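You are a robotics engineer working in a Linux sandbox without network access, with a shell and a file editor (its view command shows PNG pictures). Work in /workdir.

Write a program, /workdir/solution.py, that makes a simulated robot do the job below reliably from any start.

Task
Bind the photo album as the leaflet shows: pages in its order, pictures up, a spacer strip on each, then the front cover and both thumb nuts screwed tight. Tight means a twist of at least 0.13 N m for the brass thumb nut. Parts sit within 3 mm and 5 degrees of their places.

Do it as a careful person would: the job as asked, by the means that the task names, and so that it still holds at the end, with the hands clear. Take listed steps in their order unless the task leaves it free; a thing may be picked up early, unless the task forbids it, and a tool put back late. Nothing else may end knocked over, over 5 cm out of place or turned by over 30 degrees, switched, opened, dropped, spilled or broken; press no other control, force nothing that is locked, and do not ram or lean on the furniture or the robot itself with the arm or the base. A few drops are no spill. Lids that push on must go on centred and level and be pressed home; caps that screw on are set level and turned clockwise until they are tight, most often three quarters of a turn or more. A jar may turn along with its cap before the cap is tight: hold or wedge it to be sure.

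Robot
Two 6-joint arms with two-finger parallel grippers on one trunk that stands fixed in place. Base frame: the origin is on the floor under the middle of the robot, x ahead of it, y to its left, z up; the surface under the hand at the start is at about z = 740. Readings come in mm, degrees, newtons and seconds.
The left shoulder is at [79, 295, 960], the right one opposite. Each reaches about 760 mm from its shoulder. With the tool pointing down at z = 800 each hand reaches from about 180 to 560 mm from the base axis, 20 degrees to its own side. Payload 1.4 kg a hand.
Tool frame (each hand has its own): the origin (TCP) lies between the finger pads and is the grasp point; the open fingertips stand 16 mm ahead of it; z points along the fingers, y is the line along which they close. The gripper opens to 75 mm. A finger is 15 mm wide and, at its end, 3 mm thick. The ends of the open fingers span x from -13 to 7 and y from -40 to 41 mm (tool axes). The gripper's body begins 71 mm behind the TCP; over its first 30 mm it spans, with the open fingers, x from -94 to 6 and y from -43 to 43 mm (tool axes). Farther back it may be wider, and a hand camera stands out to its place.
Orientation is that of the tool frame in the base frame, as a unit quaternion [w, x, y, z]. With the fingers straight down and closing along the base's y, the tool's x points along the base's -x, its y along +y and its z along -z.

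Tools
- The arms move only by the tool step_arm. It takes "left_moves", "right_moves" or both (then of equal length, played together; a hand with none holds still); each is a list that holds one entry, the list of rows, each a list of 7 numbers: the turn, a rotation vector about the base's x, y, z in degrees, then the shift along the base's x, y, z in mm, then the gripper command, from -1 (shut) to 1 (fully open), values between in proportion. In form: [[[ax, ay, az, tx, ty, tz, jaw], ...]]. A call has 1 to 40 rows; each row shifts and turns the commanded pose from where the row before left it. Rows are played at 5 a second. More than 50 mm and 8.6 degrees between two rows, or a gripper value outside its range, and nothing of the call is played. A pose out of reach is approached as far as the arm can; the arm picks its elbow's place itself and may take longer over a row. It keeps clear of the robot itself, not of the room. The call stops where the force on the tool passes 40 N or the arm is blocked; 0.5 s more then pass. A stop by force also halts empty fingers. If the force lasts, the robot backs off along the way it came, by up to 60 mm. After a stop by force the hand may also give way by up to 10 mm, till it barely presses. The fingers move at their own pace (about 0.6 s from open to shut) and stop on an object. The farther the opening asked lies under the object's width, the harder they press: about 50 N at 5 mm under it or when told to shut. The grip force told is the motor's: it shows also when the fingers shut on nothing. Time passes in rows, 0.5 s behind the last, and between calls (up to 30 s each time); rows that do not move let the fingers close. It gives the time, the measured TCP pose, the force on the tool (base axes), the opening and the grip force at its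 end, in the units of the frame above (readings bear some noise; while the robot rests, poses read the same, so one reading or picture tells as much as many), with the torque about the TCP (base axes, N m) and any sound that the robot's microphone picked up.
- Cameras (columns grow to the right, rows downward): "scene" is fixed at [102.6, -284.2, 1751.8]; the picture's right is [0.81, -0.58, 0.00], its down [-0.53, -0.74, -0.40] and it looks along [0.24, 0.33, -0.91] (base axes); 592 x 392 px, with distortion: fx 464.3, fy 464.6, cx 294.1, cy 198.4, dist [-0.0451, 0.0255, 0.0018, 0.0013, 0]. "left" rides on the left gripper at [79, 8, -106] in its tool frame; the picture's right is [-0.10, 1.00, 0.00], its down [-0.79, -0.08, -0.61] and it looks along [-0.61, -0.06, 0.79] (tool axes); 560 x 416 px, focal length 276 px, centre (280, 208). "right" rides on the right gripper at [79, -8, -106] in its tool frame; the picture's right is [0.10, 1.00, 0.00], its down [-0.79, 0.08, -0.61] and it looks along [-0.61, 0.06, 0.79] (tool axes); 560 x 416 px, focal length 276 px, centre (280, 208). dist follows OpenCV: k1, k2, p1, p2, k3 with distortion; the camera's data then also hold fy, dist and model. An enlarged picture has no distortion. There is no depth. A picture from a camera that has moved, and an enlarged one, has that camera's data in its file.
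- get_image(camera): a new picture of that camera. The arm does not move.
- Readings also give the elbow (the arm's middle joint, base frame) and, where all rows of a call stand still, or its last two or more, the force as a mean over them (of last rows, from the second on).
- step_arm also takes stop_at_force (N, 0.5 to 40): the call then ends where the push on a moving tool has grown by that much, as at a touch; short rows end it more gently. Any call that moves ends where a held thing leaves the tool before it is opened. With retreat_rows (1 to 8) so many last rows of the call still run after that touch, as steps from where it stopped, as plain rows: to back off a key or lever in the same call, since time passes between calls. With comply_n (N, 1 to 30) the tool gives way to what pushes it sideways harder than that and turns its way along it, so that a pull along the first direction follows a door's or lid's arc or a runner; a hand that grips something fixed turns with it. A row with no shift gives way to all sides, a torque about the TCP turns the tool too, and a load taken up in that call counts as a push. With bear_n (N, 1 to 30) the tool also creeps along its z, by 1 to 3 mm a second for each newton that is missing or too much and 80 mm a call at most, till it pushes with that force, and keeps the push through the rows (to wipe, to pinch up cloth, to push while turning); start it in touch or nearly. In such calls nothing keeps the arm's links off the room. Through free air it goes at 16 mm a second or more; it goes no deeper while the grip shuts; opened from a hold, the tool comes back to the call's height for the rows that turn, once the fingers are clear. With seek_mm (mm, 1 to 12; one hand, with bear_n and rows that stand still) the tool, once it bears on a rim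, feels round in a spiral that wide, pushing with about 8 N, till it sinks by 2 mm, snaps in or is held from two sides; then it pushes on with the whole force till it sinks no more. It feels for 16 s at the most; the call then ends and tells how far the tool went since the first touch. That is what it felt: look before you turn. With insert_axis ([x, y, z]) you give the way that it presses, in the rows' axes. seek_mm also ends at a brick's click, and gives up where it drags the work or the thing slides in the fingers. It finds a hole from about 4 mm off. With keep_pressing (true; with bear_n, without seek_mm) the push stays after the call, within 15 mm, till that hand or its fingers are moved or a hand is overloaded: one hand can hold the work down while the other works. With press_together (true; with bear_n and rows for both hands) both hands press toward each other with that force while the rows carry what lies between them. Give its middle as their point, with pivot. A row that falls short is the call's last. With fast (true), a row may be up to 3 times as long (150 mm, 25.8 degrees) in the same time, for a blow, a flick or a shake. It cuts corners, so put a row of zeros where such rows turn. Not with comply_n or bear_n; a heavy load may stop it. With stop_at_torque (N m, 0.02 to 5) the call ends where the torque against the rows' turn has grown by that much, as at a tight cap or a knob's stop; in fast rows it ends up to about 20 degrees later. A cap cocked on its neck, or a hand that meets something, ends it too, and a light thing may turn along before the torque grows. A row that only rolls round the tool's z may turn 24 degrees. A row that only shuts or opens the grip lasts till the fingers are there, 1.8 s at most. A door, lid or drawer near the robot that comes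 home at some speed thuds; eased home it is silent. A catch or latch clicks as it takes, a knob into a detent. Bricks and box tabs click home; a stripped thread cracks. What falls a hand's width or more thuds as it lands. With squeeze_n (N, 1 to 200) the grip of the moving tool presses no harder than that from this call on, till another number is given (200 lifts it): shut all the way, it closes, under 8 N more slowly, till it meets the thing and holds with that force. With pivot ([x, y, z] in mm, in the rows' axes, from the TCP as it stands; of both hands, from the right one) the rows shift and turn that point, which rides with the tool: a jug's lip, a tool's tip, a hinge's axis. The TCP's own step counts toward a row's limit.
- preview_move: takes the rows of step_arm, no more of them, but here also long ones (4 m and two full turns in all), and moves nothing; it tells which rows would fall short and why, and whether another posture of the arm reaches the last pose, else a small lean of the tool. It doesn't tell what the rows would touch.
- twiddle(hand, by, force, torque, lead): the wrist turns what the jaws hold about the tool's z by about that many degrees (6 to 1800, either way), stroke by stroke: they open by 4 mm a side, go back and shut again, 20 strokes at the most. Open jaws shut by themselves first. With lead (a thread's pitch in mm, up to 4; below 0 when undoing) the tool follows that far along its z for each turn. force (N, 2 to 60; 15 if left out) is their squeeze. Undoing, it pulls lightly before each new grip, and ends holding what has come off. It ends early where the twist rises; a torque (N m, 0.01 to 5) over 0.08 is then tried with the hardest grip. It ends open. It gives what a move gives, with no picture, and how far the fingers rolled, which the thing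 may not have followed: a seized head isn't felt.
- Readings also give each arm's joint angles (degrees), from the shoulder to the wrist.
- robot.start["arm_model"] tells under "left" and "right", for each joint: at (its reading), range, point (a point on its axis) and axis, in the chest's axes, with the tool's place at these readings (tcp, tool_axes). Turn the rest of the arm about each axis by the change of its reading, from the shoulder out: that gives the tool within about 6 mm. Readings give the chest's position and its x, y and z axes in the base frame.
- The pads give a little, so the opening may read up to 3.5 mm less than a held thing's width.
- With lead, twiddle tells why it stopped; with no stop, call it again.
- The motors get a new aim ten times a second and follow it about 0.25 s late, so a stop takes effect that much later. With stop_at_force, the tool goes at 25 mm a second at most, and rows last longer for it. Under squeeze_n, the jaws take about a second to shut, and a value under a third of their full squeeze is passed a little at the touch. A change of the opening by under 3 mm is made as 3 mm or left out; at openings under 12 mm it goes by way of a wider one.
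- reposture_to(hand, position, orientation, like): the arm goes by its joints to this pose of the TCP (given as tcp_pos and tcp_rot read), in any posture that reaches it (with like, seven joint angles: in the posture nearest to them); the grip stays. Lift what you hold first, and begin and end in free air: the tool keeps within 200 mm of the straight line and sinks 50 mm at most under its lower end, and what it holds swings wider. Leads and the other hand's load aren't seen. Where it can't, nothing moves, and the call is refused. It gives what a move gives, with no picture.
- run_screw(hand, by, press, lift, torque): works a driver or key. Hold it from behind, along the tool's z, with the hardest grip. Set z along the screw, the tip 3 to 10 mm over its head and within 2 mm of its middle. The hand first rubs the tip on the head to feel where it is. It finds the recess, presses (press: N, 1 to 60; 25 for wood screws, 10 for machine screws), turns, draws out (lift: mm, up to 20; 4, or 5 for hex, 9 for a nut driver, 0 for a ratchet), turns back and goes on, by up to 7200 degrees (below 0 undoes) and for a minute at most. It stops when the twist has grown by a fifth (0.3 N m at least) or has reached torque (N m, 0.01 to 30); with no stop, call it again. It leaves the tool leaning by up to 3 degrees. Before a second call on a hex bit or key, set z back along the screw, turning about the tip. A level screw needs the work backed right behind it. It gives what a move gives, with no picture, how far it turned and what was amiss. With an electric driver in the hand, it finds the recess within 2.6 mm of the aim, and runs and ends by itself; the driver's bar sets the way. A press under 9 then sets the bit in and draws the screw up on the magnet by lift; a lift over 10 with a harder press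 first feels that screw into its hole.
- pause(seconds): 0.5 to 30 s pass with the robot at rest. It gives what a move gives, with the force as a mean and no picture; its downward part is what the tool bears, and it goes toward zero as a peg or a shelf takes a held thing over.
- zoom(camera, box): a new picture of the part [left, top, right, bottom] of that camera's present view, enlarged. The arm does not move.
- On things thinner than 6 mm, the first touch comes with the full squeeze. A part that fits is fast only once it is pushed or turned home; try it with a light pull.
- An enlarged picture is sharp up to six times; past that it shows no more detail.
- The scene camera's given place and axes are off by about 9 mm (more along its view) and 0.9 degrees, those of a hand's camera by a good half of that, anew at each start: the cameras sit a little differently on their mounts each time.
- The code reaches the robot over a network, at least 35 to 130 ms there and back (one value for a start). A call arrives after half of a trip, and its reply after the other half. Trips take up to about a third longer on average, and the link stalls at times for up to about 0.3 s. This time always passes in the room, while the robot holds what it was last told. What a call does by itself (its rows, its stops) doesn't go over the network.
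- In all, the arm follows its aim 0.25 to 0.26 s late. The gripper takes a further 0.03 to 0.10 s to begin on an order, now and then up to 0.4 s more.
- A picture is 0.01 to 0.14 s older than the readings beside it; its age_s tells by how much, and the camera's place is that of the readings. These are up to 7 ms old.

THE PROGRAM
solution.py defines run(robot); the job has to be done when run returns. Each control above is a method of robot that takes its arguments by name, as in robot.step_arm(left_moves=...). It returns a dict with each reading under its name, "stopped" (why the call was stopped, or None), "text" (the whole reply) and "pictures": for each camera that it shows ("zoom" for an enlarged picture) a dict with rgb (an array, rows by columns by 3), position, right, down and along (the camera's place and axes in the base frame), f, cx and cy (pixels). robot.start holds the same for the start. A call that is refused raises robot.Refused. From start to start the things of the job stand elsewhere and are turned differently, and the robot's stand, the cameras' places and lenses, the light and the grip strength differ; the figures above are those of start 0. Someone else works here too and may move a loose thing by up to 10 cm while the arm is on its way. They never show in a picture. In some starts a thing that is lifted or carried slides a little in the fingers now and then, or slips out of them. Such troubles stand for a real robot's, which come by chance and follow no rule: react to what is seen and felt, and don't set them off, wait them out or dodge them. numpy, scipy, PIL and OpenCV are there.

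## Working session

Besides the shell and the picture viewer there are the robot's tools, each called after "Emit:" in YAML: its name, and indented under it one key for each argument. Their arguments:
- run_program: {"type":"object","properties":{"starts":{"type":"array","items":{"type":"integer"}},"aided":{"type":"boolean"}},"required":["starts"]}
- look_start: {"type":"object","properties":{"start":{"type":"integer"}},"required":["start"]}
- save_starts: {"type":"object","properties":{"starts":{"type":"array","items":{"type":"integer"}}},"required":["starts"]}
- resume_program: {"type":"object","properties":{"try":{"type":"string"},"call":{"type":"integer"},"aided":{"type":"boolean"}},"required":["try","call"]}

Start 0 reads:
time: 0.0
left_tcp_pos: [325.0, 227.1, 995.7]
left_tcp_rot: [0.004, -0.001, 1.0, 0.002]
left_force: [0.0, 0.3, -0.1]
left_torque: [-0.01, 0.01, 0.01]
left_opening: 74.9
left_gripper_force: 0.2
left_joint angles: [13.5, 9.6, 0.0, 90.5, 79.5, 90.3, 13.6]
left_elbow: [121.9, 285.0, 1220.1]
right_tcp_pos: [280.8, -435.2, 993.2]
right_tcp_rot: [-0.001, 0.003, 1.0, -0.005]
right_force: [-0.4, -0.5, 0.0]
right_torque: [-0.01, 0.02, -0.01]
right_opening: 74.9
right_gripper_force: 0.1
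right_joint angles: [-26.7, 5.3, 0.0, 96.1, 78.4, 90.6, -26.4]
right_elbow: [100.0, -320.0, 1223.0]
chest position: [-0.2, -0.1, 959.9]
chest axes: [[1.0, 0.0, 0.0], [0.0, 1.0, 0.0], [0.0, 0.0, 1.0]]
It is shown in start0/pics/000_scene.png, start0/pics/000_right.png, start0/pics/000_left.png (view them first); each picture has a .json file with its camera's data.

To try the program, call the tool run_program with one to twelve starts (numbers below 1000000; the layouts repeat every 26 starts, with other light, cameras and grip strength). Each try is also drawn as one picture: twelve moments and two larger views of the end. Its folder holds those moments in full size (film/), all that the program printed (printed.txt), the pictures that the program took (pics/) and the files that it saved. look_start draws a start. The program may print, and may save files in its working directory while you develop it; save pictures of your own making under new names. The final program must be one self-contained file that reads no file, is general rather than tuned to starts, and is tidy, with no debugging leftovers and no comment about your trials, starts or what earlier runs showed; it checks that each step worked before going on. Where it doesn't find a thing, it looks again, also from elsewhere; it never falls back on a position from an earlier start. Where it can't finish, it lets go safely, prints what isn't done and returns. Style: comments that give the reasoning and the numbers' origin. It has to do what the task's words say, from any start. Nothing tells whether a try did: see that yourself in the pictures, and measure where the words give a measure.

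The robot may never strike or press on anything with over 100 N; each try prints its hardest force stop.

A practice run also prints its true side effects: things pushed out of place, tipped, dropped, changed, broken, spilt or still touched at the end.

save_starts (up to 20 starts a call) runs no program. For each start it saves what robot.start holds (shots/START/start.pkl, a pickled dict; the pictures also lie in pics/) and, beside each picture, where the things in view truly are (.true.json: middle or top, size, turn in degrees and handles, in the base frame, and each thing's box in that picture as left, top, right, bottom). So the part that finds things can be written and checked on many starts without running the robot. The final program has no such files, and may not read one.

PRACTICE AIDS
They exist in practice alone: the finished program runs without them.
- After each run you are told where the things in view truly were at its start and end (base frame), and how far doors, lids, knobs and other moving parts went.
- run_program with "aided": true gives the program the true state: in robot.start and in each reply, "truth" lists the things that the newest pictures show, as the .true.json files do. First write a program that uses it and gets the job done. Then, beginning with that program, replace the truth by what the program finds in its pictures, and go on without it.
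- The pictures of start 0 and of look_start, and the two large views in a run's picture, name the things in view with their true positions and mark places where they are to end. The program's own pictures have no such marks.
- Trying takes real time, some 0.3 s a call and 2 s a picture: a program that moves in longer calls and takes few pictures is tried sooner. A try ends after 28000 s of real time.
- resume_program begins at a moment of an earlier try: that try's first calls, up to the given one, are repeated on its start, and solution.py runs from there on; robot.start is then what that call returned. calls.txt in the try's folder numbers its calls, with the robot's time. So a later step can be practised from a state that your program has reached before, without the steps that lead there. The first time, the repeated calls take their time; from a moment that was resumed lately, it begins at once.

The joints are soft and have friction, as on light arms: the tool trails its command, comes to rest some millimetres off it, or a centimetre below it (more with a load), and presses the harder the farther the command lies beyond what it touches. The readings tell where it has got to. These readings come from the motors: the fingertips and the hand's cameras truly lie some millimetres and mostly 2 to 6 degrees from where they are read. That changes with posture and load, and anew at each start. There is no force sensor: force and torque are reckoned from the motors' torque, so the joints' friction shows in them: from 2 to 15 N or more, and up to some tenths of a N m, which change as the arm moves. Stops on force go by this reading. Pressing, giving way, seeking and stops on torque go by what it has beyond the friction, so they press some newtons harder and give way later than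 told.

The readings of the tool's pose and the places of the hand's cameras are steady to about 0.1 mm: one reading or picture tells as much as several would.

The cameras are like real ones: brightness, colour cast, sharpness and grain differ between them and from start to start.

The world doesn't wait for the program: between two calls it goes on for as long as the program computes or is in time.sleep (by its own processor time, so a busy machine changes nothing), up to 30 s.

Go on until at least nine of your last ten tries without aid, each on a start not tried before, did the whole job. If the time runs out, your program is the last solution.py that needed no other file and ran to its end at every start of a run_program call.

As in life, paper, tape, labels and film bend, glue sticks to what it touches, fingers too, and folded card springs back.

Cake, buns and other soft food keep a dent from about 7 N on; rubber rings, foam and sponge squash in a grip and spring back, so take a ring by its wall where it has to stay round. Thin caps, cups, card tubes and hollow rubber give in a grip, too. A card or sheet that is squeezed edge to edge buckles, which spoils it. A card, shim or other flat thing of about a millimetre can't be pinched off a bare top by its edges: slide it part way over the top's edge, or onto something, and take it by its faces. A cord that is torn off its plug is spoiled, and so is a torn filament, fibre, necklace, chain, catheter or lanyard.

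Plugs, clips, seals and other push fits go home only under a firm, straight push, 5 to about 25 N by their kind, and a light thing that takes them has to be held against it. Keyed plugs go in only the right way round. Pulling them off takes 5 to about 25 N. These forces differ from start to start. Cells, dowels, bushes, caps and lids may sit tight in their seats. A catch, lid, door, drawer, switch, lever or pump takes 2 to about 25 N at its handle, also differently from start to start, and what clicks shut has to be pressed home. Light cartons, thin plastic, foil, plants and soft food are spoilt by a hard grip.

```bash
cd /workdir; ls -laR . | head -50; cat start0/pics/*.json; nproc; free -g; python3 -V
```

```text
.:
total 16
drwxr-xr-x  4 agent agent 4096 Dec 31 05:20 .
drwxr-xr-x 22 root  root  4096 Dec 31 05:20 ..
drwxr-xr-x  2 agent agent 4096 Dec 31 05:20 pics
drwxr-xr-x  3 agent agent 4096 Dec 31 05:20 start0

./pics:
total 8
drwxr-xr-x 2 agent agent 4096 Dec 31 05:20 .
drwxr-xr-x 4 agent agent 4096 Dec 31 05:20 ..

./start0:
total 12
drwxr-xr-x 3 agent agent 4096 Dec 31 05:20 .
drwxr-xr-x 4 agent agent 4096 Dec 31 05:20 ..
drwxr-xr-x 2 agent agent 4096 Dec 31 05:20 pics

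./start0/pics:
total 1060
drwxr-xr-x 2 agent agent   4096 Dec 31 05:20 .
drwxr-xr-x 3 agent agent   4096 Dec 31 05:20 ..
-rw-r--r-- 1 agent agent    196 Jan  1  1970 000_left.json
-rw-r--r-- 1 agent agent 329275 Jan  1  1970 000_left.png
-rw-r--r-- 1 agent agent    198 Jan  1  1970 000_right.json
-rw-r--r-- 1 agent agent 360808 Jan  1  1970 000_right.png
-rw-r--r-- 1 agent agent    274 Jan  1  1970 000_scene.json
-rw-r--r-- 1 agent agent 365235 Jan  1  1970 000_scene.png
{"position": [244.4, 233.6, 1102.0], "right": [0.0955, 0.9954, 0.0036], "down": [0.7819, -0.0772, 0.6185], "along": [0.616, -0.0563, -0.7857], "f": 276.3, "cx": 280.0, "cy": 208.0, "age_s": 0.053}{"position": [201.1, -441.8, 1099.2], "right": [-0.0926, 0.9957, -0.0113], "down": [0.7884, 0.0803, 0.6099], "along": [0.6081, 0.0476, -0.7925], "f": 276.3, "cx": 280.0, "cy": 208.0, "age_s": 0.052}{"position": [102.6, -284.2, 1751.8], "right": [0.8115, -0.5844, 0.0], "down": [-0.5343, -0.742, -0.4049], "along": [0.2366, 0.3286, -0.9144], "f": 464.3, "cx": 294.1, "cy": 198.4, "fy": 464.6, "dist": [-0.0451, 0.0255, 0.0018, 0.0013, 0], "model": "radial", "age_s": 0.116}2
               total        used        free      shared  buff/cache   available
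Mem:               3           0           3           0           0           3
Swap:              0           0           0
Python 3.13.15
```

View /workdir/start0/pics/000_scene.png

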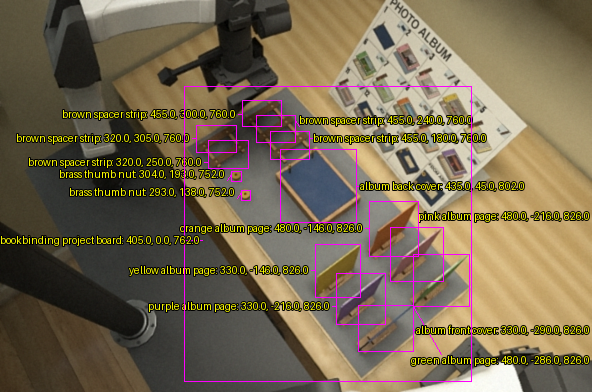

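View /workdir/start0/pics/000_right.png

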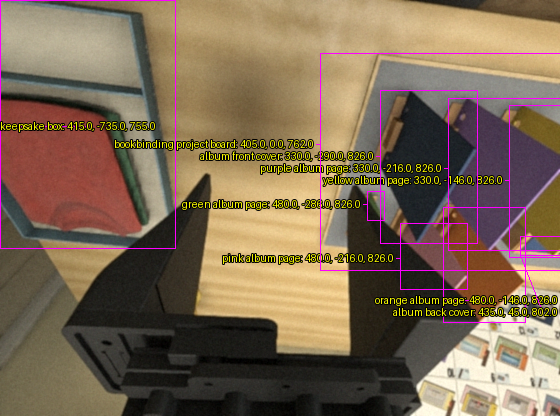

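View /workdir/start0/pics/000_left.png

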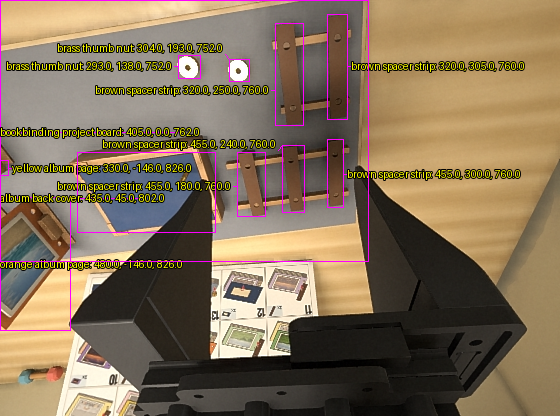

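Emit:
save_starts:
  starts: [0,1,2,3,4,5,6,7,8,9,10,11,12]

```text
shots/0: start.pkl, pics/000_scene.true.json, pics/000_right.true.json, pics/000_left.true.json
shots/1: start.pkl, pics/000_scene.true.json, pics/000_right.true.json, pics/000_left.true.json
shots/2: start.pkl, pics/000_scene.true.json, pics/000_right.true.json, pics/000_left.true.json
shots/3: start.pkl, pics/000_scene.true.json, pics/000_right.true.json, pics/000_left.true.json
shots/4: start.pkl, pics/000_scene.true.json, pics/000_right.true.json, pics/000_left.true.json
shots/5: start.pkl, pics/000_scene.true.json, pics/000_right.true.json, pics/000_left.true.json
shots/6: start.pkl, pics/000_scene.true.json, pics/000_right.true.json, pics/000_left.true.json
shots/7: start.pkl, pics/000_scene.true.json, pics/000_right.true.json, pics/000_left.true.json
shots/8: start.pkl, pics/000_scene.true.json, pics/000_right.true.json, pics/000_left.true.json
shots/9: start.pkl, pics/000_scene.true.json, pics/000_right.true.json, pics/000_left.true.json
shots/10: start.pkl, pics/000_scene.true.json, pics/000_right.true.json, pics/000_left.true.json
shots/11: start.pkl, pics/000_scene.true.json, pics/000_right.true.json, pics/000_left.true.json
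shots/12: start.pkl, pics/000_scene.true.json, pics/000_right.true.json, pics/000_left.true.json
```

Emit:
save_starts:
  starts: [13,14,15,16,17,18,19,20,21,22,23,24,25]

```text
shots/13: start.pkl, pics/000_scene.true.json, pics/000_right.true.json, pics/000_left.true.json
shots/14: start.pkl, pics/000_scene.true.json, pics/000_right.true.json, pics/000_left.true.json
shots/15: start.pkl, pics/000_scene.true.json, pics/000_right.true.json, pics/000_left.true.json
shots/16: start.pkl, pics/000_scene.true.json, pics/000_right.true.json, pics/000_left.true.json
shots/17: start.pkl, pics/000_scene.true.json, pics/000_right.true.json, pics/000_left.true.json
shots/18: start.pkl, pics/000_scene.true.json, pics/000_right.true.json, pics/000_left.true.json
shots/19: start.pkl, pics/000_scene.true.json, pics/000_right.true.json, pics/000_left.true.json
shots/20: start.pkl, pics/000_scene.true.json, pics/000_right.true.json, pics/000_left.true.json
shots/21: start.pkl, pics/000_scene.true.json, pics/000_right.true.json, pics/000_left.true.json
shots/22: start.pkl, pics/000_scene.true.json, pics/000_right.true.json, pics/000_left.true.json
shots/23: start.pkl, pics/000_scene.true.json, pics/000_right.true.json, pics/000_left.true.json
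shots/24: start.pkl, pics/000_scene.true.json, pics/000_right.true.json, pics/000_left.true.json
shots/25: start.pkl, pics/000_scene.true.json, pics/000_right.true.json, pics/000_left.true.json
```

```bash
cd /workdir; ls shots/0 shots/0/pics; cat shots/0/pics/000_scene.true.json; echo; python3 -c "
import pickle
d=pickle.load(open('shots/0/start.pkl','rb'))
for k,v in d.items():
    if k=='pictures':
        for c,p in v.items(): print(c,{a:(b if a!='rgb' else b.shape) for a,b in p.items()})
    else: print(k,':',v)
"; pip list 2>/dev/null
```

```text
shots/0:
pics
start.pkl

shots/0/pics:
000_left.json
000_left.png
000_left.true.json
000_right.json
000_right.png
000_right.true.json
000_scene.json
000_scene.png
000_scene.true.json
{"time_s": 0.0, "things": [{"name": "pink album page", "centre": [480.0, -216.0, 826.0], "size": [150.0, 106.0, 5.0], "yaw": 90.0, "tilt": 93, "foot_top_z": [751.0, 901.0], "box": [390, 227, 443, 281]}, {"name": "brown spacer strip", "centre": [455.0, 300.0, 760.0], "size": [20.0, 106.0, 3.0], "yaw": -90.0, "tilt": 0, "foot_top_z": [759.0, 762.0], "box": [242, 100, 281, 126]}, {"name": "yellow album page", "centre": [330.0, -146.0, 826.0], "size": [150.0, 106.0, 5.0], "yaw": 90.0, "tilt": 92, "foot_top_z": [751.0, 901.0], "box": [315, 244, 360, 297]}, {"name": "brown spacer strip", "centre": [455.0, 240.0, 760.0], "size": [20.0, 106.0, 3.0], "yaw": -90.0, "tilt": 0, "foot_top_z": [759.0, 762.0], "box": [256, 115, 295, 142]}, {"name": "green album page", "centre": [480.0, -286.0, 826.0], "size": [150.0, 106.0, 5.0], "yaw": 90.0, "tilt": 93, "foot_top_z": [751.0, 901.0], "box": [413, 254, 469, 306]}, {"name": "brown spacer strip", "centre": [455.0, 180.0, 760.0], "size": [20.0, 106.0, 3.0], "yaw": -90.0, "tilt": 0, "foot_top_z": [759.0, 762.0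], "box": [270, 131, 309, 159]}, {"name": "orange album page", "centre": [480.0, -146.0, 826.0], "size": [150.0, 106.0, 5.0], "yaw": 90.0, "tilt": 93, "foot_top_z": [751.0, 901.0], "box": [369, 201, 418, 256]}, {"name": "brown spacer strip", "centre": [320.0, 305.0, 760.0], "size": [20.0, 106.0, 3.0], "yaw": -90.0, "tilt": 0, "foot_top_z": [759.0, 762.0], "box": [196, 125, 236, 152]}, {"name": "purple album page", "centre": [330.0, -216.0, 826.0], "size": [150.0, 106.0, 5.0], "yaw": 90.0, "tilt": 92, "foot_top_z": [751.0, 901.0], "box": [336, 273, 385, 324]}, {"name": "brown spacer strip", "centre": [320.0, 250.0, 760.0], "size": [20.0, 106.0, 3.0], "yaw": -90.0, "tilt": 0, "foot_top_z": [759.0, 762.0], "box": [208, 140, 248, 168]}, {"name": "album front cover", "centre": [330.0, -290.0, 826.0], "size": [150.0, 106.0, 3.0], "yaw": -51.0, "tilt": 90, "foot_top_z": [751.0, 901.0], "box": [358, 305, 413, 351]}, {"name": "brass thumb nut", "centre": [304.0, 193.0, 752.0], "size": [21.0, 22.0, 11.0], "yaw": 75.0, "tilt": 0, "foot_top_z": [747.0, 758.0], "box": [231, 171, 241, 181]}, {"name": "brass thumb nut", "centre": [293.0, 138.0, 752.0], "size": [21.0, 22.0, 11.0], "yaw": -109.0, "tilt": 0, "foot_top_z": [747.0, 758.0], "box": [241, 190, 250, 200]}, {"name": "album back cover", "centre": [435.0, 45.0, 802.0], "size": [150.0, 106.0, 40.0], "yaw": -90.0, "tilt": 0, "foot_top_z": [782.0, 822.0], "box": [280, 149, 356, 222]}, {"name": "bookbinding project board", "centre": [405.0, 0.0, 762.0], "size": [680.0, 320.0, 45.0], "yaw": -90.0, "tilt": 0, "foot_top_z": [740.0, 785.0], "box": [184, 86, 471, 381]}, {"name": "keepsake box", "centre": [415.0, -735.0, 755.0], "size": [266.0, 356.0, 30.0], "yaw": -90.0, "tilt": 0, "foot_top_z": [740.0, 770.0]}]}
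stopped : None
text : time: 0.0
left_tcp_pos: [325.0, 227.1, 995.7]
left_tcp_rot: [0.004, -0.001, 1.0, 0.002]
left_force: [0.0, 0.3, -0.1]
left_torque: [-0.01, 0.01, 0.01]
left_opening: 74.9
left_gripper_force: 0.2
left_joint angles: [13.5, 9.6, 0.0, 90.5, 79.5, 90.3, 13.6]
left_elbow: [121.9, 285.0, 1220.1]
right_tcp_pos: [280.8, -435.2, 993.2]
right_tcp_rot: [-0.001, 0.003, 1.0, -0.005]
right_force: [-0.4, -0.5, 0.0]
right_torque: [-0.01, 0.02, -0.01]
right_opening: 74.9
right_gripper_force: 0.1
right_joint angles: [-26.7, 5.3, 0.0, 96.1, 78.4, 90.6, -26.4]
right_elbow: [100.0, -320.0, 1223.0]
chest position: [-0.2, -0.1, 959.9]
chest axes: [[1.0, 0.0, 0.0], [0.0, 1.0, 0.0], [0.0, 0.0, 1.0]]
time : 0.0
left_tcp_pos : [325.0, 227.1, 995.7]
left_tcp_rot : [0.004, -0.001, 1.0, 0.002]
left_force : [0.0, 0.3, -0.1]
left_torque : [-0.01, 0.01, 0.01]
left_opening : 74.9
left_gripper_force : 0.2
left_joint angles : [13.5, 9.6, 0.0, 90.5, 79.5, 90.3, 13.6]
left_elbow : [121.9, 285.0, 1220.1]
right_tcp_pos : [280.8, -435.2, 993.2]
right_tcp_rot : [-0.001, 0.003, 1.0, -0.005]
right_force : [-0.4, -0.5, 0.0]
right_torque : [-0.01, 0.02, -0.01]
right_opening : 74.9
right_gripper_force : 0.1
right_joint angles : [-26.7, 5.3, 0.0, 96.1, 78.4, 90.6, -26.4]
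right_elbow : [100.0, -320.0, 1223.0]
chest position : [-0.2, -0.1, 959.9]
chest axes : [[1.0, 0.0, 0.0], [0.0, 1.0, 0.0], [0.0, 0.0, 1.0]]
scene {'position': array([ 102.6, -284.2, 1751.8]), 'right': array([ 0.8115, -0.5844,  0.    ]), 'down': array([-0.5343, -0.742 , -0.4049]), 'along': array([ 0.2366,  0.3286, -0.9144]), 'f': 464.3, 'cx': 294.1, 'cy': 198.4, 'fy': 464.6, 'dist': array([-0.0451,  0.0255,  0.0018,  0.0013,  0.    ]), 'model': 'radial', 'age_s': 0.116, 'rgb': (392, 592, 3)}
right {'position': array([ 201.1, -441.8, 1099.2]), 'right': array([-0.0926,  0.9957, -0.0113]), 'down': array([0.7884, 0.0803, 0.6099]), 'along': array([ 0.6081,  0.0476, -0.7925]), 'f': 276.3, 'cx': 280.0, 'cy': 208.0, 'age_s': 0.052, 'rgb': (416, 560, 3)}
left {'position': array([ 244.4,  233.6, 1102. ]), 'right': array([0.0955, 0.9954, 0.0036]), 'down': array([ 0.7819, -0.0772,  0.6185]), 'along': array([ 0.616 , -0.0563, -0.7857]), 'f': 276.3, 'cx': 280.0, 'cy': 208.0, 'age_s': 0.053, 'rgb': (416, 560, 3)}
arm_model : {'left': {'at': [13.46, 9.58, 0.0, 90.51, 79.5, 90.31, 13.55], 'range': [[-148.0, 173.0], [-88.0, 118.0], [0.0, 0.0], [2.0, 175.0], [-88.0, 88.0], [2.0, 178.0], [-118.0, 118.0]], 'point': [[60.0, 300.0, -40.9], [79.4, 295.3, 0.0], [79.4, 295.3, 0.0], [122.2, 285.1, 260.3], [367.0, 226.5, 276.5], [405.9, 217.2, 202.8], [367.8, 226.5, 167.2]], 'axis': [[0.0, 0.0, -1.0], [0.2328, 0.9725, 0.0], [0.0, 0.0, 0.0], [0.2328, 0.9725, 0.0], [0.2328, 0.9725, 0.0], [0.9725, -0.2328, 0.0072], [-0.0083, -0.0035, 1.0]], 'slides': [False, False, False, False, False, False, False], 'tcp': [324.9, 226.9, 35.8], 'tool_axes': [[-1.0, -0.0015, -0.0083], [-0.0016, 1.0, 0.0035], [0.0083, 0.0035, -1.0]]}, 'right': {'at': [-26.73, 5.32, 0.0, 96.06, 78.43, 90.6, -26.44], 'range': [[-148.0, 173.0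], [-88.0, 118.0], [0.0, 0.0], [2.0, 175.0], [-88.0, 88.0], [2.0, 178.0], [-118.0, 118.0]], 'point': [[60.0, -300.0, -40.9], [77.9, -309.0, 0.0], [77.9, -309.0, 0.0], [99.7, -320.0, 262.9], [324.8, -433.3, 273.4], [360.3, -451.2, 199.5], [325.0, -433.9, 164.1]], 'axis': [[0.0, 0.0, 1.0], [0.4498, 0.8931, 0.0], [0.0, 0.0, 0.0], [0.4498, 0.8931, 0.0], [0.4498, 0.8931, 0.0], [-0.8931, 0.4498, -0.0034], [-0.0017, -0.0109, -0.9999]], 'slides': [False, False, False, False, False, False, False], 'tcp': [280.7, -435.1, 33.2], 'tool_axes': [[-1.0, 0.0052, 0.0016], [0.0052, 0.9999, -0.0109], [-0.0017, -0.0109, -0.9999]]}}
```

```bash
cd /workdir; python3 -c "
import json,pickle
for s in range(26):
    t=json.load(open(f'shots/{s}/pics/000_scene.true.json'))['things']
    d=pickle.load(open(f'shots/{s}/start.pkl','rb'))
    print('==',s,d['left_tcp_pos'],d['right_tcp_pos'],d['chest position'],d['pictures']['scene']['position'],d['pictures']['scene']['along'],d['pictures']['scene']['f'],d['pictures']['scene']['rgb'].shape,d['pictures']['left']['f'],d['pictures']['left']['rgb'].shape)
    if s<6:
      for x in sorted(t,key=lambda x:x['name']): print('   ',x['name'],x['centre'],x['size'],x['yaw'],x['tilt'])
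    else:
      for x in sorted(t,key=lambda x:x['name']):
        if 'back' in x['name'] or 'board' in x['name']: print('   ',x['name'],x['centre'],x['size'],x['yaw'],x['tilt'])
      print('    ',sorted([x['name'].replace('album ','').replace(' spacer strip','-S') for x in t if 'back' not in x['name'] and 'board' not in x['name']]))
"; python3 -c "import cv2,scipy,numpy,PIL;print(cv2.__version__,scipy.__version__,numpy.__version__,PIL.__version__)"; python3 -c "import matplotlib"; python3 -c "import mujoco"; python3 -c "import torch"; which gcc g++
```

```text
== 0 [325.0, 227.1, 995.7] [280.8, -435.2, 993.2] [-0.2, -0.1, 959.9] [ 102.6 -284.2 1751.8] [ 0.2366  0.3286 -0.9144] 464.3 (392, 592, 3) 276.3 (416, 560, 3)
    album back cover [435.0, 45.0, 802.0] [150.0, 106.0, 40.0] -90.0 0
    album front cover [330.0, -290.0, 826.0] [150.0, 106.0, 3.0] -51.0 90
    bookbinding project board [405.0, 0.0, 762.0] [680.0, 320.0, 45.0] -90.0 0
    brass thumb nut [304.0, 193.0, 752.0] [21.0, 22.0, 11.0] 75.0 0
    brass thumb nut [293.0, 138.0, 752.0] [21.0, 22.0, 11.0] -109.0 0
    brown spacer strip [455.0, 300.0, 760.0] [20.0, 106.0, 3.0] -90.0 0
    brown spacer strip [455.0, 240.0, 760.0] [20.0, 106.0, 3.0] -90.0 0
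    brown spacer strip [455.0, 180.0, 760.0] [20.0, 106.0, 3.0] -90.0 0
    brown spacer strip [320.0, 305.0, 760.0] [20.0, 106.0, 3.0] -90.0 0
    brown spacer strip [320.0, 250.0, 760.0] [20.0, 106.0, 3.0] -90.0 0
    green album page [480.0, -286.0, 826.0] [150.0, 106.0, 5.0] 90.0 93
    keepsake box [415.0, -735.0, 755.0] [266.0, 356.0, 30.0] -90.0 0
    orange album page [480.0, -146.0, 826.0] [150.0, 106.0, 5.0] 90.0 93
    pink album page [480.0, -216.0, 826.0] [150.0, 106.0, 5.0] 90.0 93
    purple album page [330.0, -216.0, 826.0] [150.0, 106.0, 5.0] 90.0 92
    yellow album page [330.0, -146.0, 826.0] [150.0, 106.0, 5.0] 90.0 92
== 1 [262.9, 463.9, 994.0] [293.9, -157.5, 995.4] [0.1, 0.0, 960.0] [ 248.9  -83.1 1799.6] [ 0.1236  0.1038 -0.9869] 456.2 (392, 592, 3) 276.3 (416, 560, 3)
    album back cover [485.0, -5.0, 802.0] [150.0, 106.0, 40.0] -90.0 0
    album front cover [380.0, -340.0, 826.0] [150.0, 106.0, 3.0] -50.0 90
    bookbinding project board [455.0, -50.0, 762.0] [680.0, 320.0, 45.0] -90.0 0
    brass thumb nut [355.0, 135.0, 752.0] [21.0, 22.0, 11.0] 90.0 0
    brass thumb nut [355.0, 75.0, 752.0] [21.0, 22.0, 11.0] 90.0 0
    brown spacer strip [505.0, 250.0, 760.0] [20.0, 106.0, 3.0] -90.0 0
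    brown spacer strip [505.0, 190.0, 760.0] [20.0, 106.0, 3.0] -90.0 0
    brown spacer strip [505.0, 130.0, 760.0] [20.0, 106.0, 3.0] -90.0 0
    brown spacer strip [370.0, 255.0, 760.0] [20.0, 106.0, 3.0] -90.0 0
    brown spacer strip [370.0, 200.0, 760.0] [20.0, 106.0, 3.0] -90.0 0
    green album page [530.0, -335.0, 826.0] [150.0, 106.0, 5.0] 90.0 93
    orange album page [530.0, -195.0, 826.0] [150.0, 106.0, 5.0] 90.0 93
    pink album page [530.0, -265.0, 826.0] [150.0, 106.0, 5.0] 90.0 93
    purple album page [380.0, -266.0, 826.0] [150.0, 106.0, 5.0] 90.0 92
    yellow album page [380.0, -196.0, 826.0] [150.0, 106.0, 5.0] 90.0 92
== 2 [245.9, 481.8, 993.7] [276.6, -441.3, 991.9] [0.0, 0.3, 959.9] [ 290.9 -314.5 1815.9] [ 0.145   0.325  -0.9345] 470.5 (392, 592, 3) 276.3 (416, 560, 3)
    album front cover [430.0, -290.0, 826.0] [150.0, 106.0, 3.0] -50.0 90
    brass thumb nut [405.0, 185.0, 752.0] [21.0, 22.0, 11.0] 90.0 0
    brass thumb nut [405.0, 125.0, 752.0] [21.0, 22.0, 11.0] 90.0 0
    brown spacer strip [555.0, 300.0, 760.0] [20.0, 106.0, 3.0] -90.0 0
    brown spacer strip [555.0, 240.0, 760.0] [20.0, 106.0, 3.0] -90.0 0
    brown spacer strip [555.0, 180.0, 760.0] [20.0, 106.0, 3.0] -90.0 0
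    brown spacer strip [420.0, 305.0, 760.0] [20.0, 106.0, 3.0] -90.0 0
    brown spacer strip [420.0, 250.0, 760.0] [20.0, 106.0, 3.0] -90.0 0
    green album page [580.0, -285.0, 826.0] [150.0, 106.0, 5.0] 90.0 93
    keepsake box [515.0, -735.0, 755.0] [266.0, 356.0, 30.0] -90.0 0
    orange album page [580.0, -145.0, 826.0] [150.0, 106.0, 5.0] 90.0 93
    pink album page [580.0, -215.0, 826.0] [150.0, 106.0, 5.0] 90.0 93
    purple album page [430.0, -216.0, 826.0] [150.0, 106.0, 5.0] 90.0 92
    yellow album page [430.0, -146.0, 826.0] [150.0, 106.0, 5.0] 90.0 92
== 3 [297.3, 256.1, 995.5] [295.0, -412.6, 991.4] [-0.1, 0.1, 960.1] [ 148.8  548.4 1634.9] [ 0.268  -0.4939 -0.8272] 360.8 (392, 592, 3) 276.3 (416, 560, 3)
    album back cover [435.0, 95.0, 802.0] [150.0, 106.0, 40.0] -90.0 0
    album front cover [330.0, -240.0, 826.0] [150.0, 106.0, 3.0] -49.0 90
    bookbinding project board [405.0, 50.0, 762.0] [680.0, 320.0, 45.0] -90.0 0
    brass thumb nut [305.0, 235.0, 752.0] [21.0, 22.0, 11.0] 90.0 0
    brass thumb nut [318.0, 161.0, 752.0] [21.0, 22.0, 11.0] -103.0 0
    brown spacer strip [455.0, 350.0, 760.0] [20.0, 106.0, 3.0] -90.0 0
    brown spacer strip [455.0, 290.0, 760.0] [20.0, 106.0, 3.0] -90.0 0
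    brown spacer strip [455.0, 230.0, 760.0] [20.0, 106.0, 3.0] -90.0 0
    brown spacer strip [320.0, 355.0, 760.0] [20.0, 106.0, 3.0] -90.0 0
    brown spacer strip [320.0, 300.0, 760.0] [20.0, 106.0, 3.0] -90.0 0
    folded red t-shirt [451.0, -687.0, 775.0] [189.0, 229.0, 21.0] -89.0 0
    green album page [480.0, -235.0, 826.0] [150.0, 106.0, 5.0] 90.0 93
    orange album page [480.0, -95.0, 826.0] [150.0, 106.0, 5.0] 90.0 93
    pink album page [480.0, -165.0, 826.0] [150.0, 106.0, 5.0] 90.0 93
    purple album page [330.0, -166.0, 826.0] [150.0, 106.0, 5.0] 90.0 92
    yellow album page [330.0, -96.0, 826.0] [150.0, 106.0, 5.0] 90.0 92
== 4 [323.3, 224.4, 995.7] [278.7, -439.8, 993.2] [-0.1, -0.0, 960.2] [ 244.4   -3.9 1793.9] [ 0.1937  0.0201 -0.9809] 454.1 (392, 592, 3) 276.3 (416, 560, 3)
    album back cover [485.0, 45.0, 802.0] [150.0, 106.0, 40.0] -90.0 0
    album front cover [380.0, -290.0, 826.0] [150.0, 106.0, 3.0] -48.0 90
    bookbinding project board [455.0, 0.0, 762.0] [680.0, 320.0, 45.0] -90.0 0
    brass thumb nut [355.0, 185.0, 752.0] [21.0, 22.0, 11.0] 90.0 0
    brass thumb nut [373.0, 125.0, 752.0] [21.0, 22.0, 11.0] 110.0 0
    brown spacer strip [505.0, 300.0, 760.0] [20.0, 106.0, 3.0] -90.0 0
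    brown spacer strip [505.0, 240.0, 760.0] [20.0, 106.0, 3.0] -90.0 0
    brown spacer strip [505.0, 180.0, 760.0] [20.0, 106.0, 3.0] -90.0 0
    brown spacer strip [370.0, 305.0, 760.0] [20.0, 106.0, 3.0] -90.0 0
    brown spacer strip [370.0, 250.0, 760.0] [20.0, 106.0, 3.0] -90.0 0
    green album page [530.0, -286.0, 826.0] [150.0, 106.0, 5.0] 90.0 93
    keepsake box [465.0, -735.0, 755.0] [266.0, 356.0, 30.0] -90.0 0
    orange album page [530.0, -146.0, 826.0] [150.0, 106.0, 5.0] 90.0 93
    pink album page [530.0, -216.0, 826.0] [150.0, 106.0, 5.0] 90.0 93
    purple album page [380.0, -216.0, 826.0] [150.0, 106.0, 5.0] 90.0 92
    yellow album page [380.0, -146.0, 826.0] [150.0, 106.0, 5.0] 90.0 92
== 5 [312.8, 120.5, 996.0] [264.1, -464.6, 993.4] [-0.0, -0.0, 959.9] [ 349.2  420.4 1644.4] [ 0.1802 -0.4932 -0.8511] 371.6 (392, 592, 3) 276.3 (416, 560, 3)
    album back cover [535.0, -5.0, 802.0] [150.0, 106.0, 40.0] -90.0 0
    album front cover [430.0, -340.0, 826.0] [150.0, 106.0, 3.0] -50.0 90
    bookbinding project board [505.0, -50.0, 762.0] [680.0, 320.0, 45.0] -90.0 0
    brass thumb nut [405.0, 135.0, 752.0] [21.0, 22.0, 11.0] 90.0 0
    brass thumb nut [405.0, 75.0, 752.0] [21.0, 22.0, 11.0] 90.0 0
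    brown spacer strip [555.0, 250.0, 760.0] [20.0, 106.0, 3.0] -90.0 0
    brown spacer strip [555.0, 190.0, 760.0] [20.0, 106.0, 3.0] -90.0 0
    brown spacer strip [555.0, 130.0, 760.0] [20.0, 106.0, 3.0] -90.0 0
    brown spacer strip [420.0, 255.0, 760.0] [20.0, 106.0, 3.0] -90.0 0
    brown spacer strip [420.0, 200.0, 760.0] [20.0, 106.0, 3.0] -90.0 0
    green album page [580.0, -335.0, 826.0] [150.0, 106.0, 5.0] 90.0 93
    orange album page [580.0, -195.0, 826.0] [150.0, 106.0, 5.0] 90.0 93
    pink album page [580.0, -265.0, 826.0] [150.0, 106.0, 5.0] 90.0 93
    purple album page [430.0, -266.0, 826.0] [150.0, 106.0, 5.0] 90.0 92
    yellow album page [430.0, -196.0, 826.0] [150.0, 106.0, 5.0] 90.0 92
== 6 [332.1, 216.6, 996.3] [278.3, -444.4, 994.0] [-0.2, -0.1, 959.9] [ 245.7 -600.4 1589. ] [ 0.225   0.6387 -0.7358] 501.2 (392, 592, 3) 276.3 (416, 560, 3)
    album back cover [535.0, 45.0, 802.0] [150.0, 106.0, 40.0] -90.0 0
    bookbinding project board [505.0, 0.0, 762.0] [680.0, 320.0, 45.0] -90.0 0
     ['brass thumb nut', 'brass thumb nut', 'brown-S', 'brown-S', 'brown-S', 'brown-S', 'brown-S', 'front cover', 'green page', 'keepsake box', 'orange page', 'pink page', 'purple page', 'yellow page']
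== 7 [261.3, 461.0, 992.5] [263.0, -463.0, 994.0] [0.2, 0.1, 960.1] [ 206.3  481.7 1704.1] [ 0.2835 -0.5023 -0.8169] 424.8 (392, 592, 3) 276.3 (416, 560, 3)
     ['brass thumb nut', 'brass thumb nut', 'brown-S', 'brown-S', 'brown-S', 'brown-S', 'brown-S', 'front cover', 'green page', 'orange page', 'pink page', 'purple page', 'yellow page']
== 8 [276.2, 442.2, 992.8] [246.7, -482.3, 993.6] [-0.1, -0.1, 960.1] [ 340.4 -762.6 1518.9] [ 0.1626  0.689  -0.7062] 467.3 (392, 592, 3) 276.3 (416, 560, 3)
     ['brass thumb nut', 'brass thumb nut', 'brown-S', 'brown-S', 'brown-S', 'brown-S', 'brown-S', 'front cover', 'green page', 'orange page', 'pink page', 'purple page', 'yellow page']
== 9 [322.2, 227.6, 995.7] [310.0, -120.9, 995.5] [-0.1, 0.1, 959.9] [  26.4   -8.5 1478.5] [ 0.4959 -0.0586 -0.8664] 289.3 (392, 592, 3) 276.3 (416, 560, 3)
    album back cover [435.0, 45.0, 802.0] [150.0, 106.0, 40.0] -90.0 0
    bookbinding project board [405.0, 0.0, 762.0] [680.0, 320.0, 45.0] -90.0 0
     ['brass thumb nut', 'brass thumb nut', 'brown-S', 'brown-S', 'brown-S', 'brown-S', 'brown-S', 'front cover', 'green page', 'orange page', 'pink page', 'purple page', 'yellow page']
== 10 [246.3, 482.4, 994.4] [278.7, -444.5, 993.3] [0.1, 0.1, 960.0] [ 282.7 -257.1 1832.3] [ 0.1736  0.2605 -0.9497] 480.2 (392, 592, 3) 276.3 (416, 560, 3)
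     ['brass thumb nut', 'brass thumb nut', 'brown-S', 'brown-S', 'brown-S', 'brown-S', 'brown-S', 'front cover', 'green page', 'keepsake box', 'orange page', 'pink page', 'purple page', 'yellow page']
== 11 [241.3, 486.0, 994.4] [280.8, -437.3, 992.3] [-0.0, -0.0, 959.9] [ 122.    81.4 1830.8] [ 0.2221 -0.0691 -0.9726] 423.9 (392, 592, 3) 276.3 (416, 560, 3)
     ['brass thumb nut', 'brass thumb nut', 'brown-S', 'brown-S', 'brown-S', 'brown-S', 'brown-S', 'folded green t-shirt', 'folded red t-shirt', 'front cover', 'green page', 'keepsake box', 'orange page', 'pink page', 'purple page', 'yellow page']
== 12 [333.0, 212.9, 995.5] [277.8, -439.3, 993.0] [-0.1, -0.1, 960.1] [ 339.2 -636.5 1590.5] [ 0.0974  0.6587 -0.7461] 495.2 (392, 592, 3) 276.3 (416, 560, 3)
    album back cover [485.0, 45.0, 802.0] [150.0, 106.0, 40.0] -90.0 0
    bookbinding project board [455.0, 0.0, 762.0] [680.0, 320.0, 45.0] -90.0 0
     ['brass thumb nut', 'brass thumb nut', 'brown-S', 'brown-S', 'brown-S', 'brown-S', 'brown-S', 'front cover', 'green page', 'keepsake box', 'orange page', 'pink page', 'purple page', 'yellow page']
== 13 [294.5, 152.2, 1017.8] [291.4, -159.7, 1016.1] [-0.1, 0.1, 960.0] [  -1.7 -649.7 1388.5] [ 0.444   0.6806 -0.5828] 501.2 (392, 592, 3) 276.3 (416, 560, 3)
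    album back cover [485.0, -5.0, 802.0] [150.0, 106.0, 40.0] -90.0 0
    bookbinding project board [455.0, -50.0, 762.0] [680.0, 320.0, 45.0] -90.0 0
     ['brass thumb nut', 'brass thumb nut', 'brown-S', 'brown-S', 'brown-S', 'brown-S', 'brown-S', 'front cover', 'green page', 'orange page', 'pink page', 'purple page', 'yellow page']
== 14 [245.6, 481.9, 994.4] [277.0, -441.4, 992.6] [0.1, 0.1, 960.0] [  55.  -410.8 1690. ] [ 0.3935  0.4566 -0.798 ] 501.2 (392, 592, 3) 276.3 (416, 560, 3)
     ['brass thumb nut', 'brass thumb nut', 'brown-S', 'brown-S', 'brown-S', 'brown-S', 'brown-S', 'front cover', 'green page', 'keepsake box', 'orange page', 'pink page', 'purple page', 'yellow page']
== 15 [296.7, 258.6, 994.7] [293.9, -417.2, 993.2] [-0.1, -0.1, 960.2] [ 152.4 -278.1 1748.2] [ 0.2411  0.3557 -0.9029] 460.3 (392, 592, 3) 276.3 (416, 560, 3)
    album back cover [485.0, 95.0, 802.0] [150.0, 106.0, 40.0] -90.0 0
    bookbinding project board [455.0, 50.0, 762.0] [680.0, 320.0, 45.0] -90.0 0
     ['brass thumb nut', 'brass thumb nut', 'brown-S', 'brown-S', 'brown-S', 'brown-S', 'brown-S', 'front cover', 'green page', 'keepsake box', 'orange page', 'pink page', 'purple page', 'yellow page']
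== 16 [320.7, 228.5, 995.5] [290.2, -416.8, 993.4] [0.2, 0.0, 960.2] [ 160.4  516.9 1616.4] [ 0.3154 -0.4849 -0.8158] 365.2 (392, 592, 3) 276.3 (416, 560, 3)
    album back cover [485.0, 95.0, 802.0] [150.0, 106.0, 40.0] -90.0 0
    bookbinding project board [455.0, 50.0, 762.0] [680.0, 320.0, 45.0] -90.0 0
     ['brass thumb nut', 'brass thumb nut', 'brown-S', 'brown-S', 'brown-S', 'brown-S', 'brown-S', 'front cover', 'green page', 'keepsake box', 'orange page', 'pink page', 'purple page', 'yellow page']
== 17 [262.5, 463.7, 994.3] [264.1, -464.9, 996.4] [0.0, -0.0, 959.8] [ 212.6  -31.7 1847.7] [ 0.2182  0.0683 -0.9735] 430.0 (392, 592, 3) 276.3 (416, 560, 3)
     ['brass thumb nut', 'brass thumb nut', 'brown-S', 'brown-S', 'brown-S', 'brown-S', 'brown-S', 'front cover', 'green page', 'orange page', 'pink page', 'purple page', 'yellow page']
== 18 [334.1, 212.5, 996.7] [280.3, -434.3, 993.9] [0.0, 0.1, 960.0] [ 263.3 -383.8 1735.8] [ 0.0987  0.3985 -0.9118] 435.2 (392, 592, 3) 276.3 (416, 560, 3)
    album back cover [435.0, 45.0, 802.0] [150.0, 106.0, 40.0] -90.0 0
    bookbinding project board [405.0, 0.0, 762.0] [680.0, 320.0, 45.0] -90.0 0
     ['brass thumb nut', 'brass thumb nut', 'brown-S', 'brown-S', 'brown-S', 'brown-S', 'brown-S', 'front cover', 'green page', 'keepsake box', 'orange page', 'pink page', 'purple page', 'yellow page']
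== 19 [315.9, 235.4, 995.7] [302.2, -393.0, 991.6] [-0.1, 0.0, 959.8] [ 224.4 -189.  1809.2] [ 0.1027  0.2375 -0.966 ] 309.8 (392, 592, 3) 276.3 (416, 560, 3)
    album back cover [485.0, 145.0, 802.0] [150.0, 106.0, 40.0] -90.0 0
    bookbinding project board [455.0, 100.0, 762.0] [680.0, 320.0, 45.0] -90.0 0
     ['brass thumb nut', 'brass thumb nut', 'brown-S', 'brown-S', 'brown-S', 'brown-S', 'brown-S', 'front cover', 'green page', 'keepsake box', 'orange page', 'pink page', 'purple page', 'yellow page']
== 20 [244.6, 483.5, 1025.2] [278.4, -439.8, 993.6] [-0.1, -0.1, 960.0] [ 105.  -466.3 1677.4] [ 0.3068  0.5191 -0.7977] 501.2 (392, 592, 3) 276.3 (416, 560, 3)
     ['brass thumb nut', 'brass thumb nut', 'brown-S', 'brown-S', 'brown-S', 'brown-S', 'brown-S', 'folded green t-shirt', 'folded red t-shirt', 'front cover', 'green page', 'keepsake box', 'orange page', 'pink page', 'purple page', 'yellow page']
== 21 [309.9, 246.2, 995.0] [290.7, -421.3, 992.4] [0.1, -0.2, 960.0] [ 272.4 -588.5 1596.2] [ 0.1937  0.6582 -0.7275] 501.2 (392, 592, 3) 276.3 (416, 560, 3)
    album back cover [535.0, 95.0, 802.0] [150.0, 106.0, 40.0] -90.0 0
    bookbinding project board [505.0, 50.0, 762.0] [680.0, 320.0, 45.0] -90.0 0
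     ['brass thumb nut', 'brass thumb nut', 'brown-S', 'brown-S', 'brown-S', 'brown-S', 'brown-S', 'front cover', 'green page', 'keepsake box', 'orange page', 'pink page', 'purple page', 'yellow page']
== 22 [326.0, 222.9, 995.7] [277.5, -442.1, 992.8] [-0.0, -0.0, 960.0] [  79.4 -445.6 1640.5] [ 0.3235  0.4351 -0.8403] 373.8 (392, 592, 3) 276.3 (416, 560, 3)
    album back cover [535.0, 45.0, 802.0] [150.0, 106.0, 40.0] -90.0 0
    bookbinding project board [505.0, 0.0, 762.0] [680.0, 320.0, 45.0] -90.0 0
     ['brass thumb nut', 'brass thumb nut', 'brown-S', 'brown-S', 'brown-S', 'brown-S', 'brown-S', 'front cover', 'green page', 'orange page', 'pink page', 'purple page', 'yellow page']
== 23 [329.9, 297.7, 1021.6] [296.3, -411.8, 993.1] [0.0, -0.1, 960.1] [ 167.7  -58.4 1800.2] [ 0.2704  0.0136 -0.9627] 495.8 (392, 592, 3) 276.3 (416, 560, 3)
    album back cover [435.0, 95.0, 802.0] [150.0, 106.0, 40.0] -90.0 0
    bookbinding project board [405.0, 50.0, 762.0] [680.0, 320.0, 45.0] -90.0 0
     ['brass thumb nut', 'brass thumb nut', 'brown-S', 'brown-S', 'brown-S', 'brown-S', 'brown-S', 'folded red t-shirt', 'front cover', 'green page', 'orange page', 'pink page', 'purple page', 'yellow page']
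== 24 [244.1, 484.0, 994.9] [278.3, -439.4, 992.1] [-0.0, -0.1, 960.0] [  95.9 -467.3 1670.7] [ 0.3163  0.5225 -0.7918] 501.2 (392, 592, 3) 276.3 (416, 560, 3)
     ['brass thumb nut', 'brass thumb nut', 'brown-S', 'brown-S', 'brown-S', 'brown-S', 'brown-S', 'folded green t-shirt', 'folded red t-shirt', 'front cover', 'green page', 'keepsake box', 'orange page', 'pink page', 'purple page', 'yellow page']
== 25 [226.4, 497.4, 995.6] [288.4, -420.9, 993.1] [0.0, 0.1, 960.0] [  14.3 -360.  1687.8] [ 0.4193  0.468  -0.7779] 501.2 (392, 592, 3) 276.3 (416, 560, 3)
     ['brass thumb nut', 'brass thumb nut', 'brown-S', 'brown-S', 'brown-S', 'brown-S', 'brown-S', 'folded red t-shirt', 'front cover', 'green page', 'keepsake box', 'orange page', 'pink page', 'purple page', 'toy cube', 'yellow page']
4.12.0 1.16.1 2.3.5 12.3.0Traceback (most recent call last):
  File "<string>", line 1, in <module>
    import matplotlib
ModuleNotFoundError: No module named 'matplotlib'
Traceback (most recent call last):
  File "<string>", line 1, in <module>
    import torch
ModuleNotFoundError: No module named 'torch'
which: no gcc in (/usr/local/sbin:/usr/local/bin:/usr/sbin:/usr/bin:/sbin:/bin)
which: no g++ in (/usr/local/sbin:/usr/local/bin:/usr/sbin:/usr/bin:/sbin:/bin)
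```

```bash
cd /workdir; mkdir -p v; python3 -c "
import pickle,numpy as np
from PIL import Image
for k in range(3):
    ims=[]
    for s in range(k*9,k*9+9):
        im=np.zeros((480,640,3),np.uint8)
        if s<26:
            r=pickle.load(open(f'shots/{s}/start.pkl','rb'))['pictures']['scene']['rgb']
            im[:min(480,r.shape[0]),:min(640,r.shape[1])]=r[:480,:640]
        ims.append(im)
    Image.fromarray(np.vstack([np.hstack(ims[i*3:i*3+3]) for i in range(3)])).save(f'v/m{k}.png')
"
```

```text
(no output)
```

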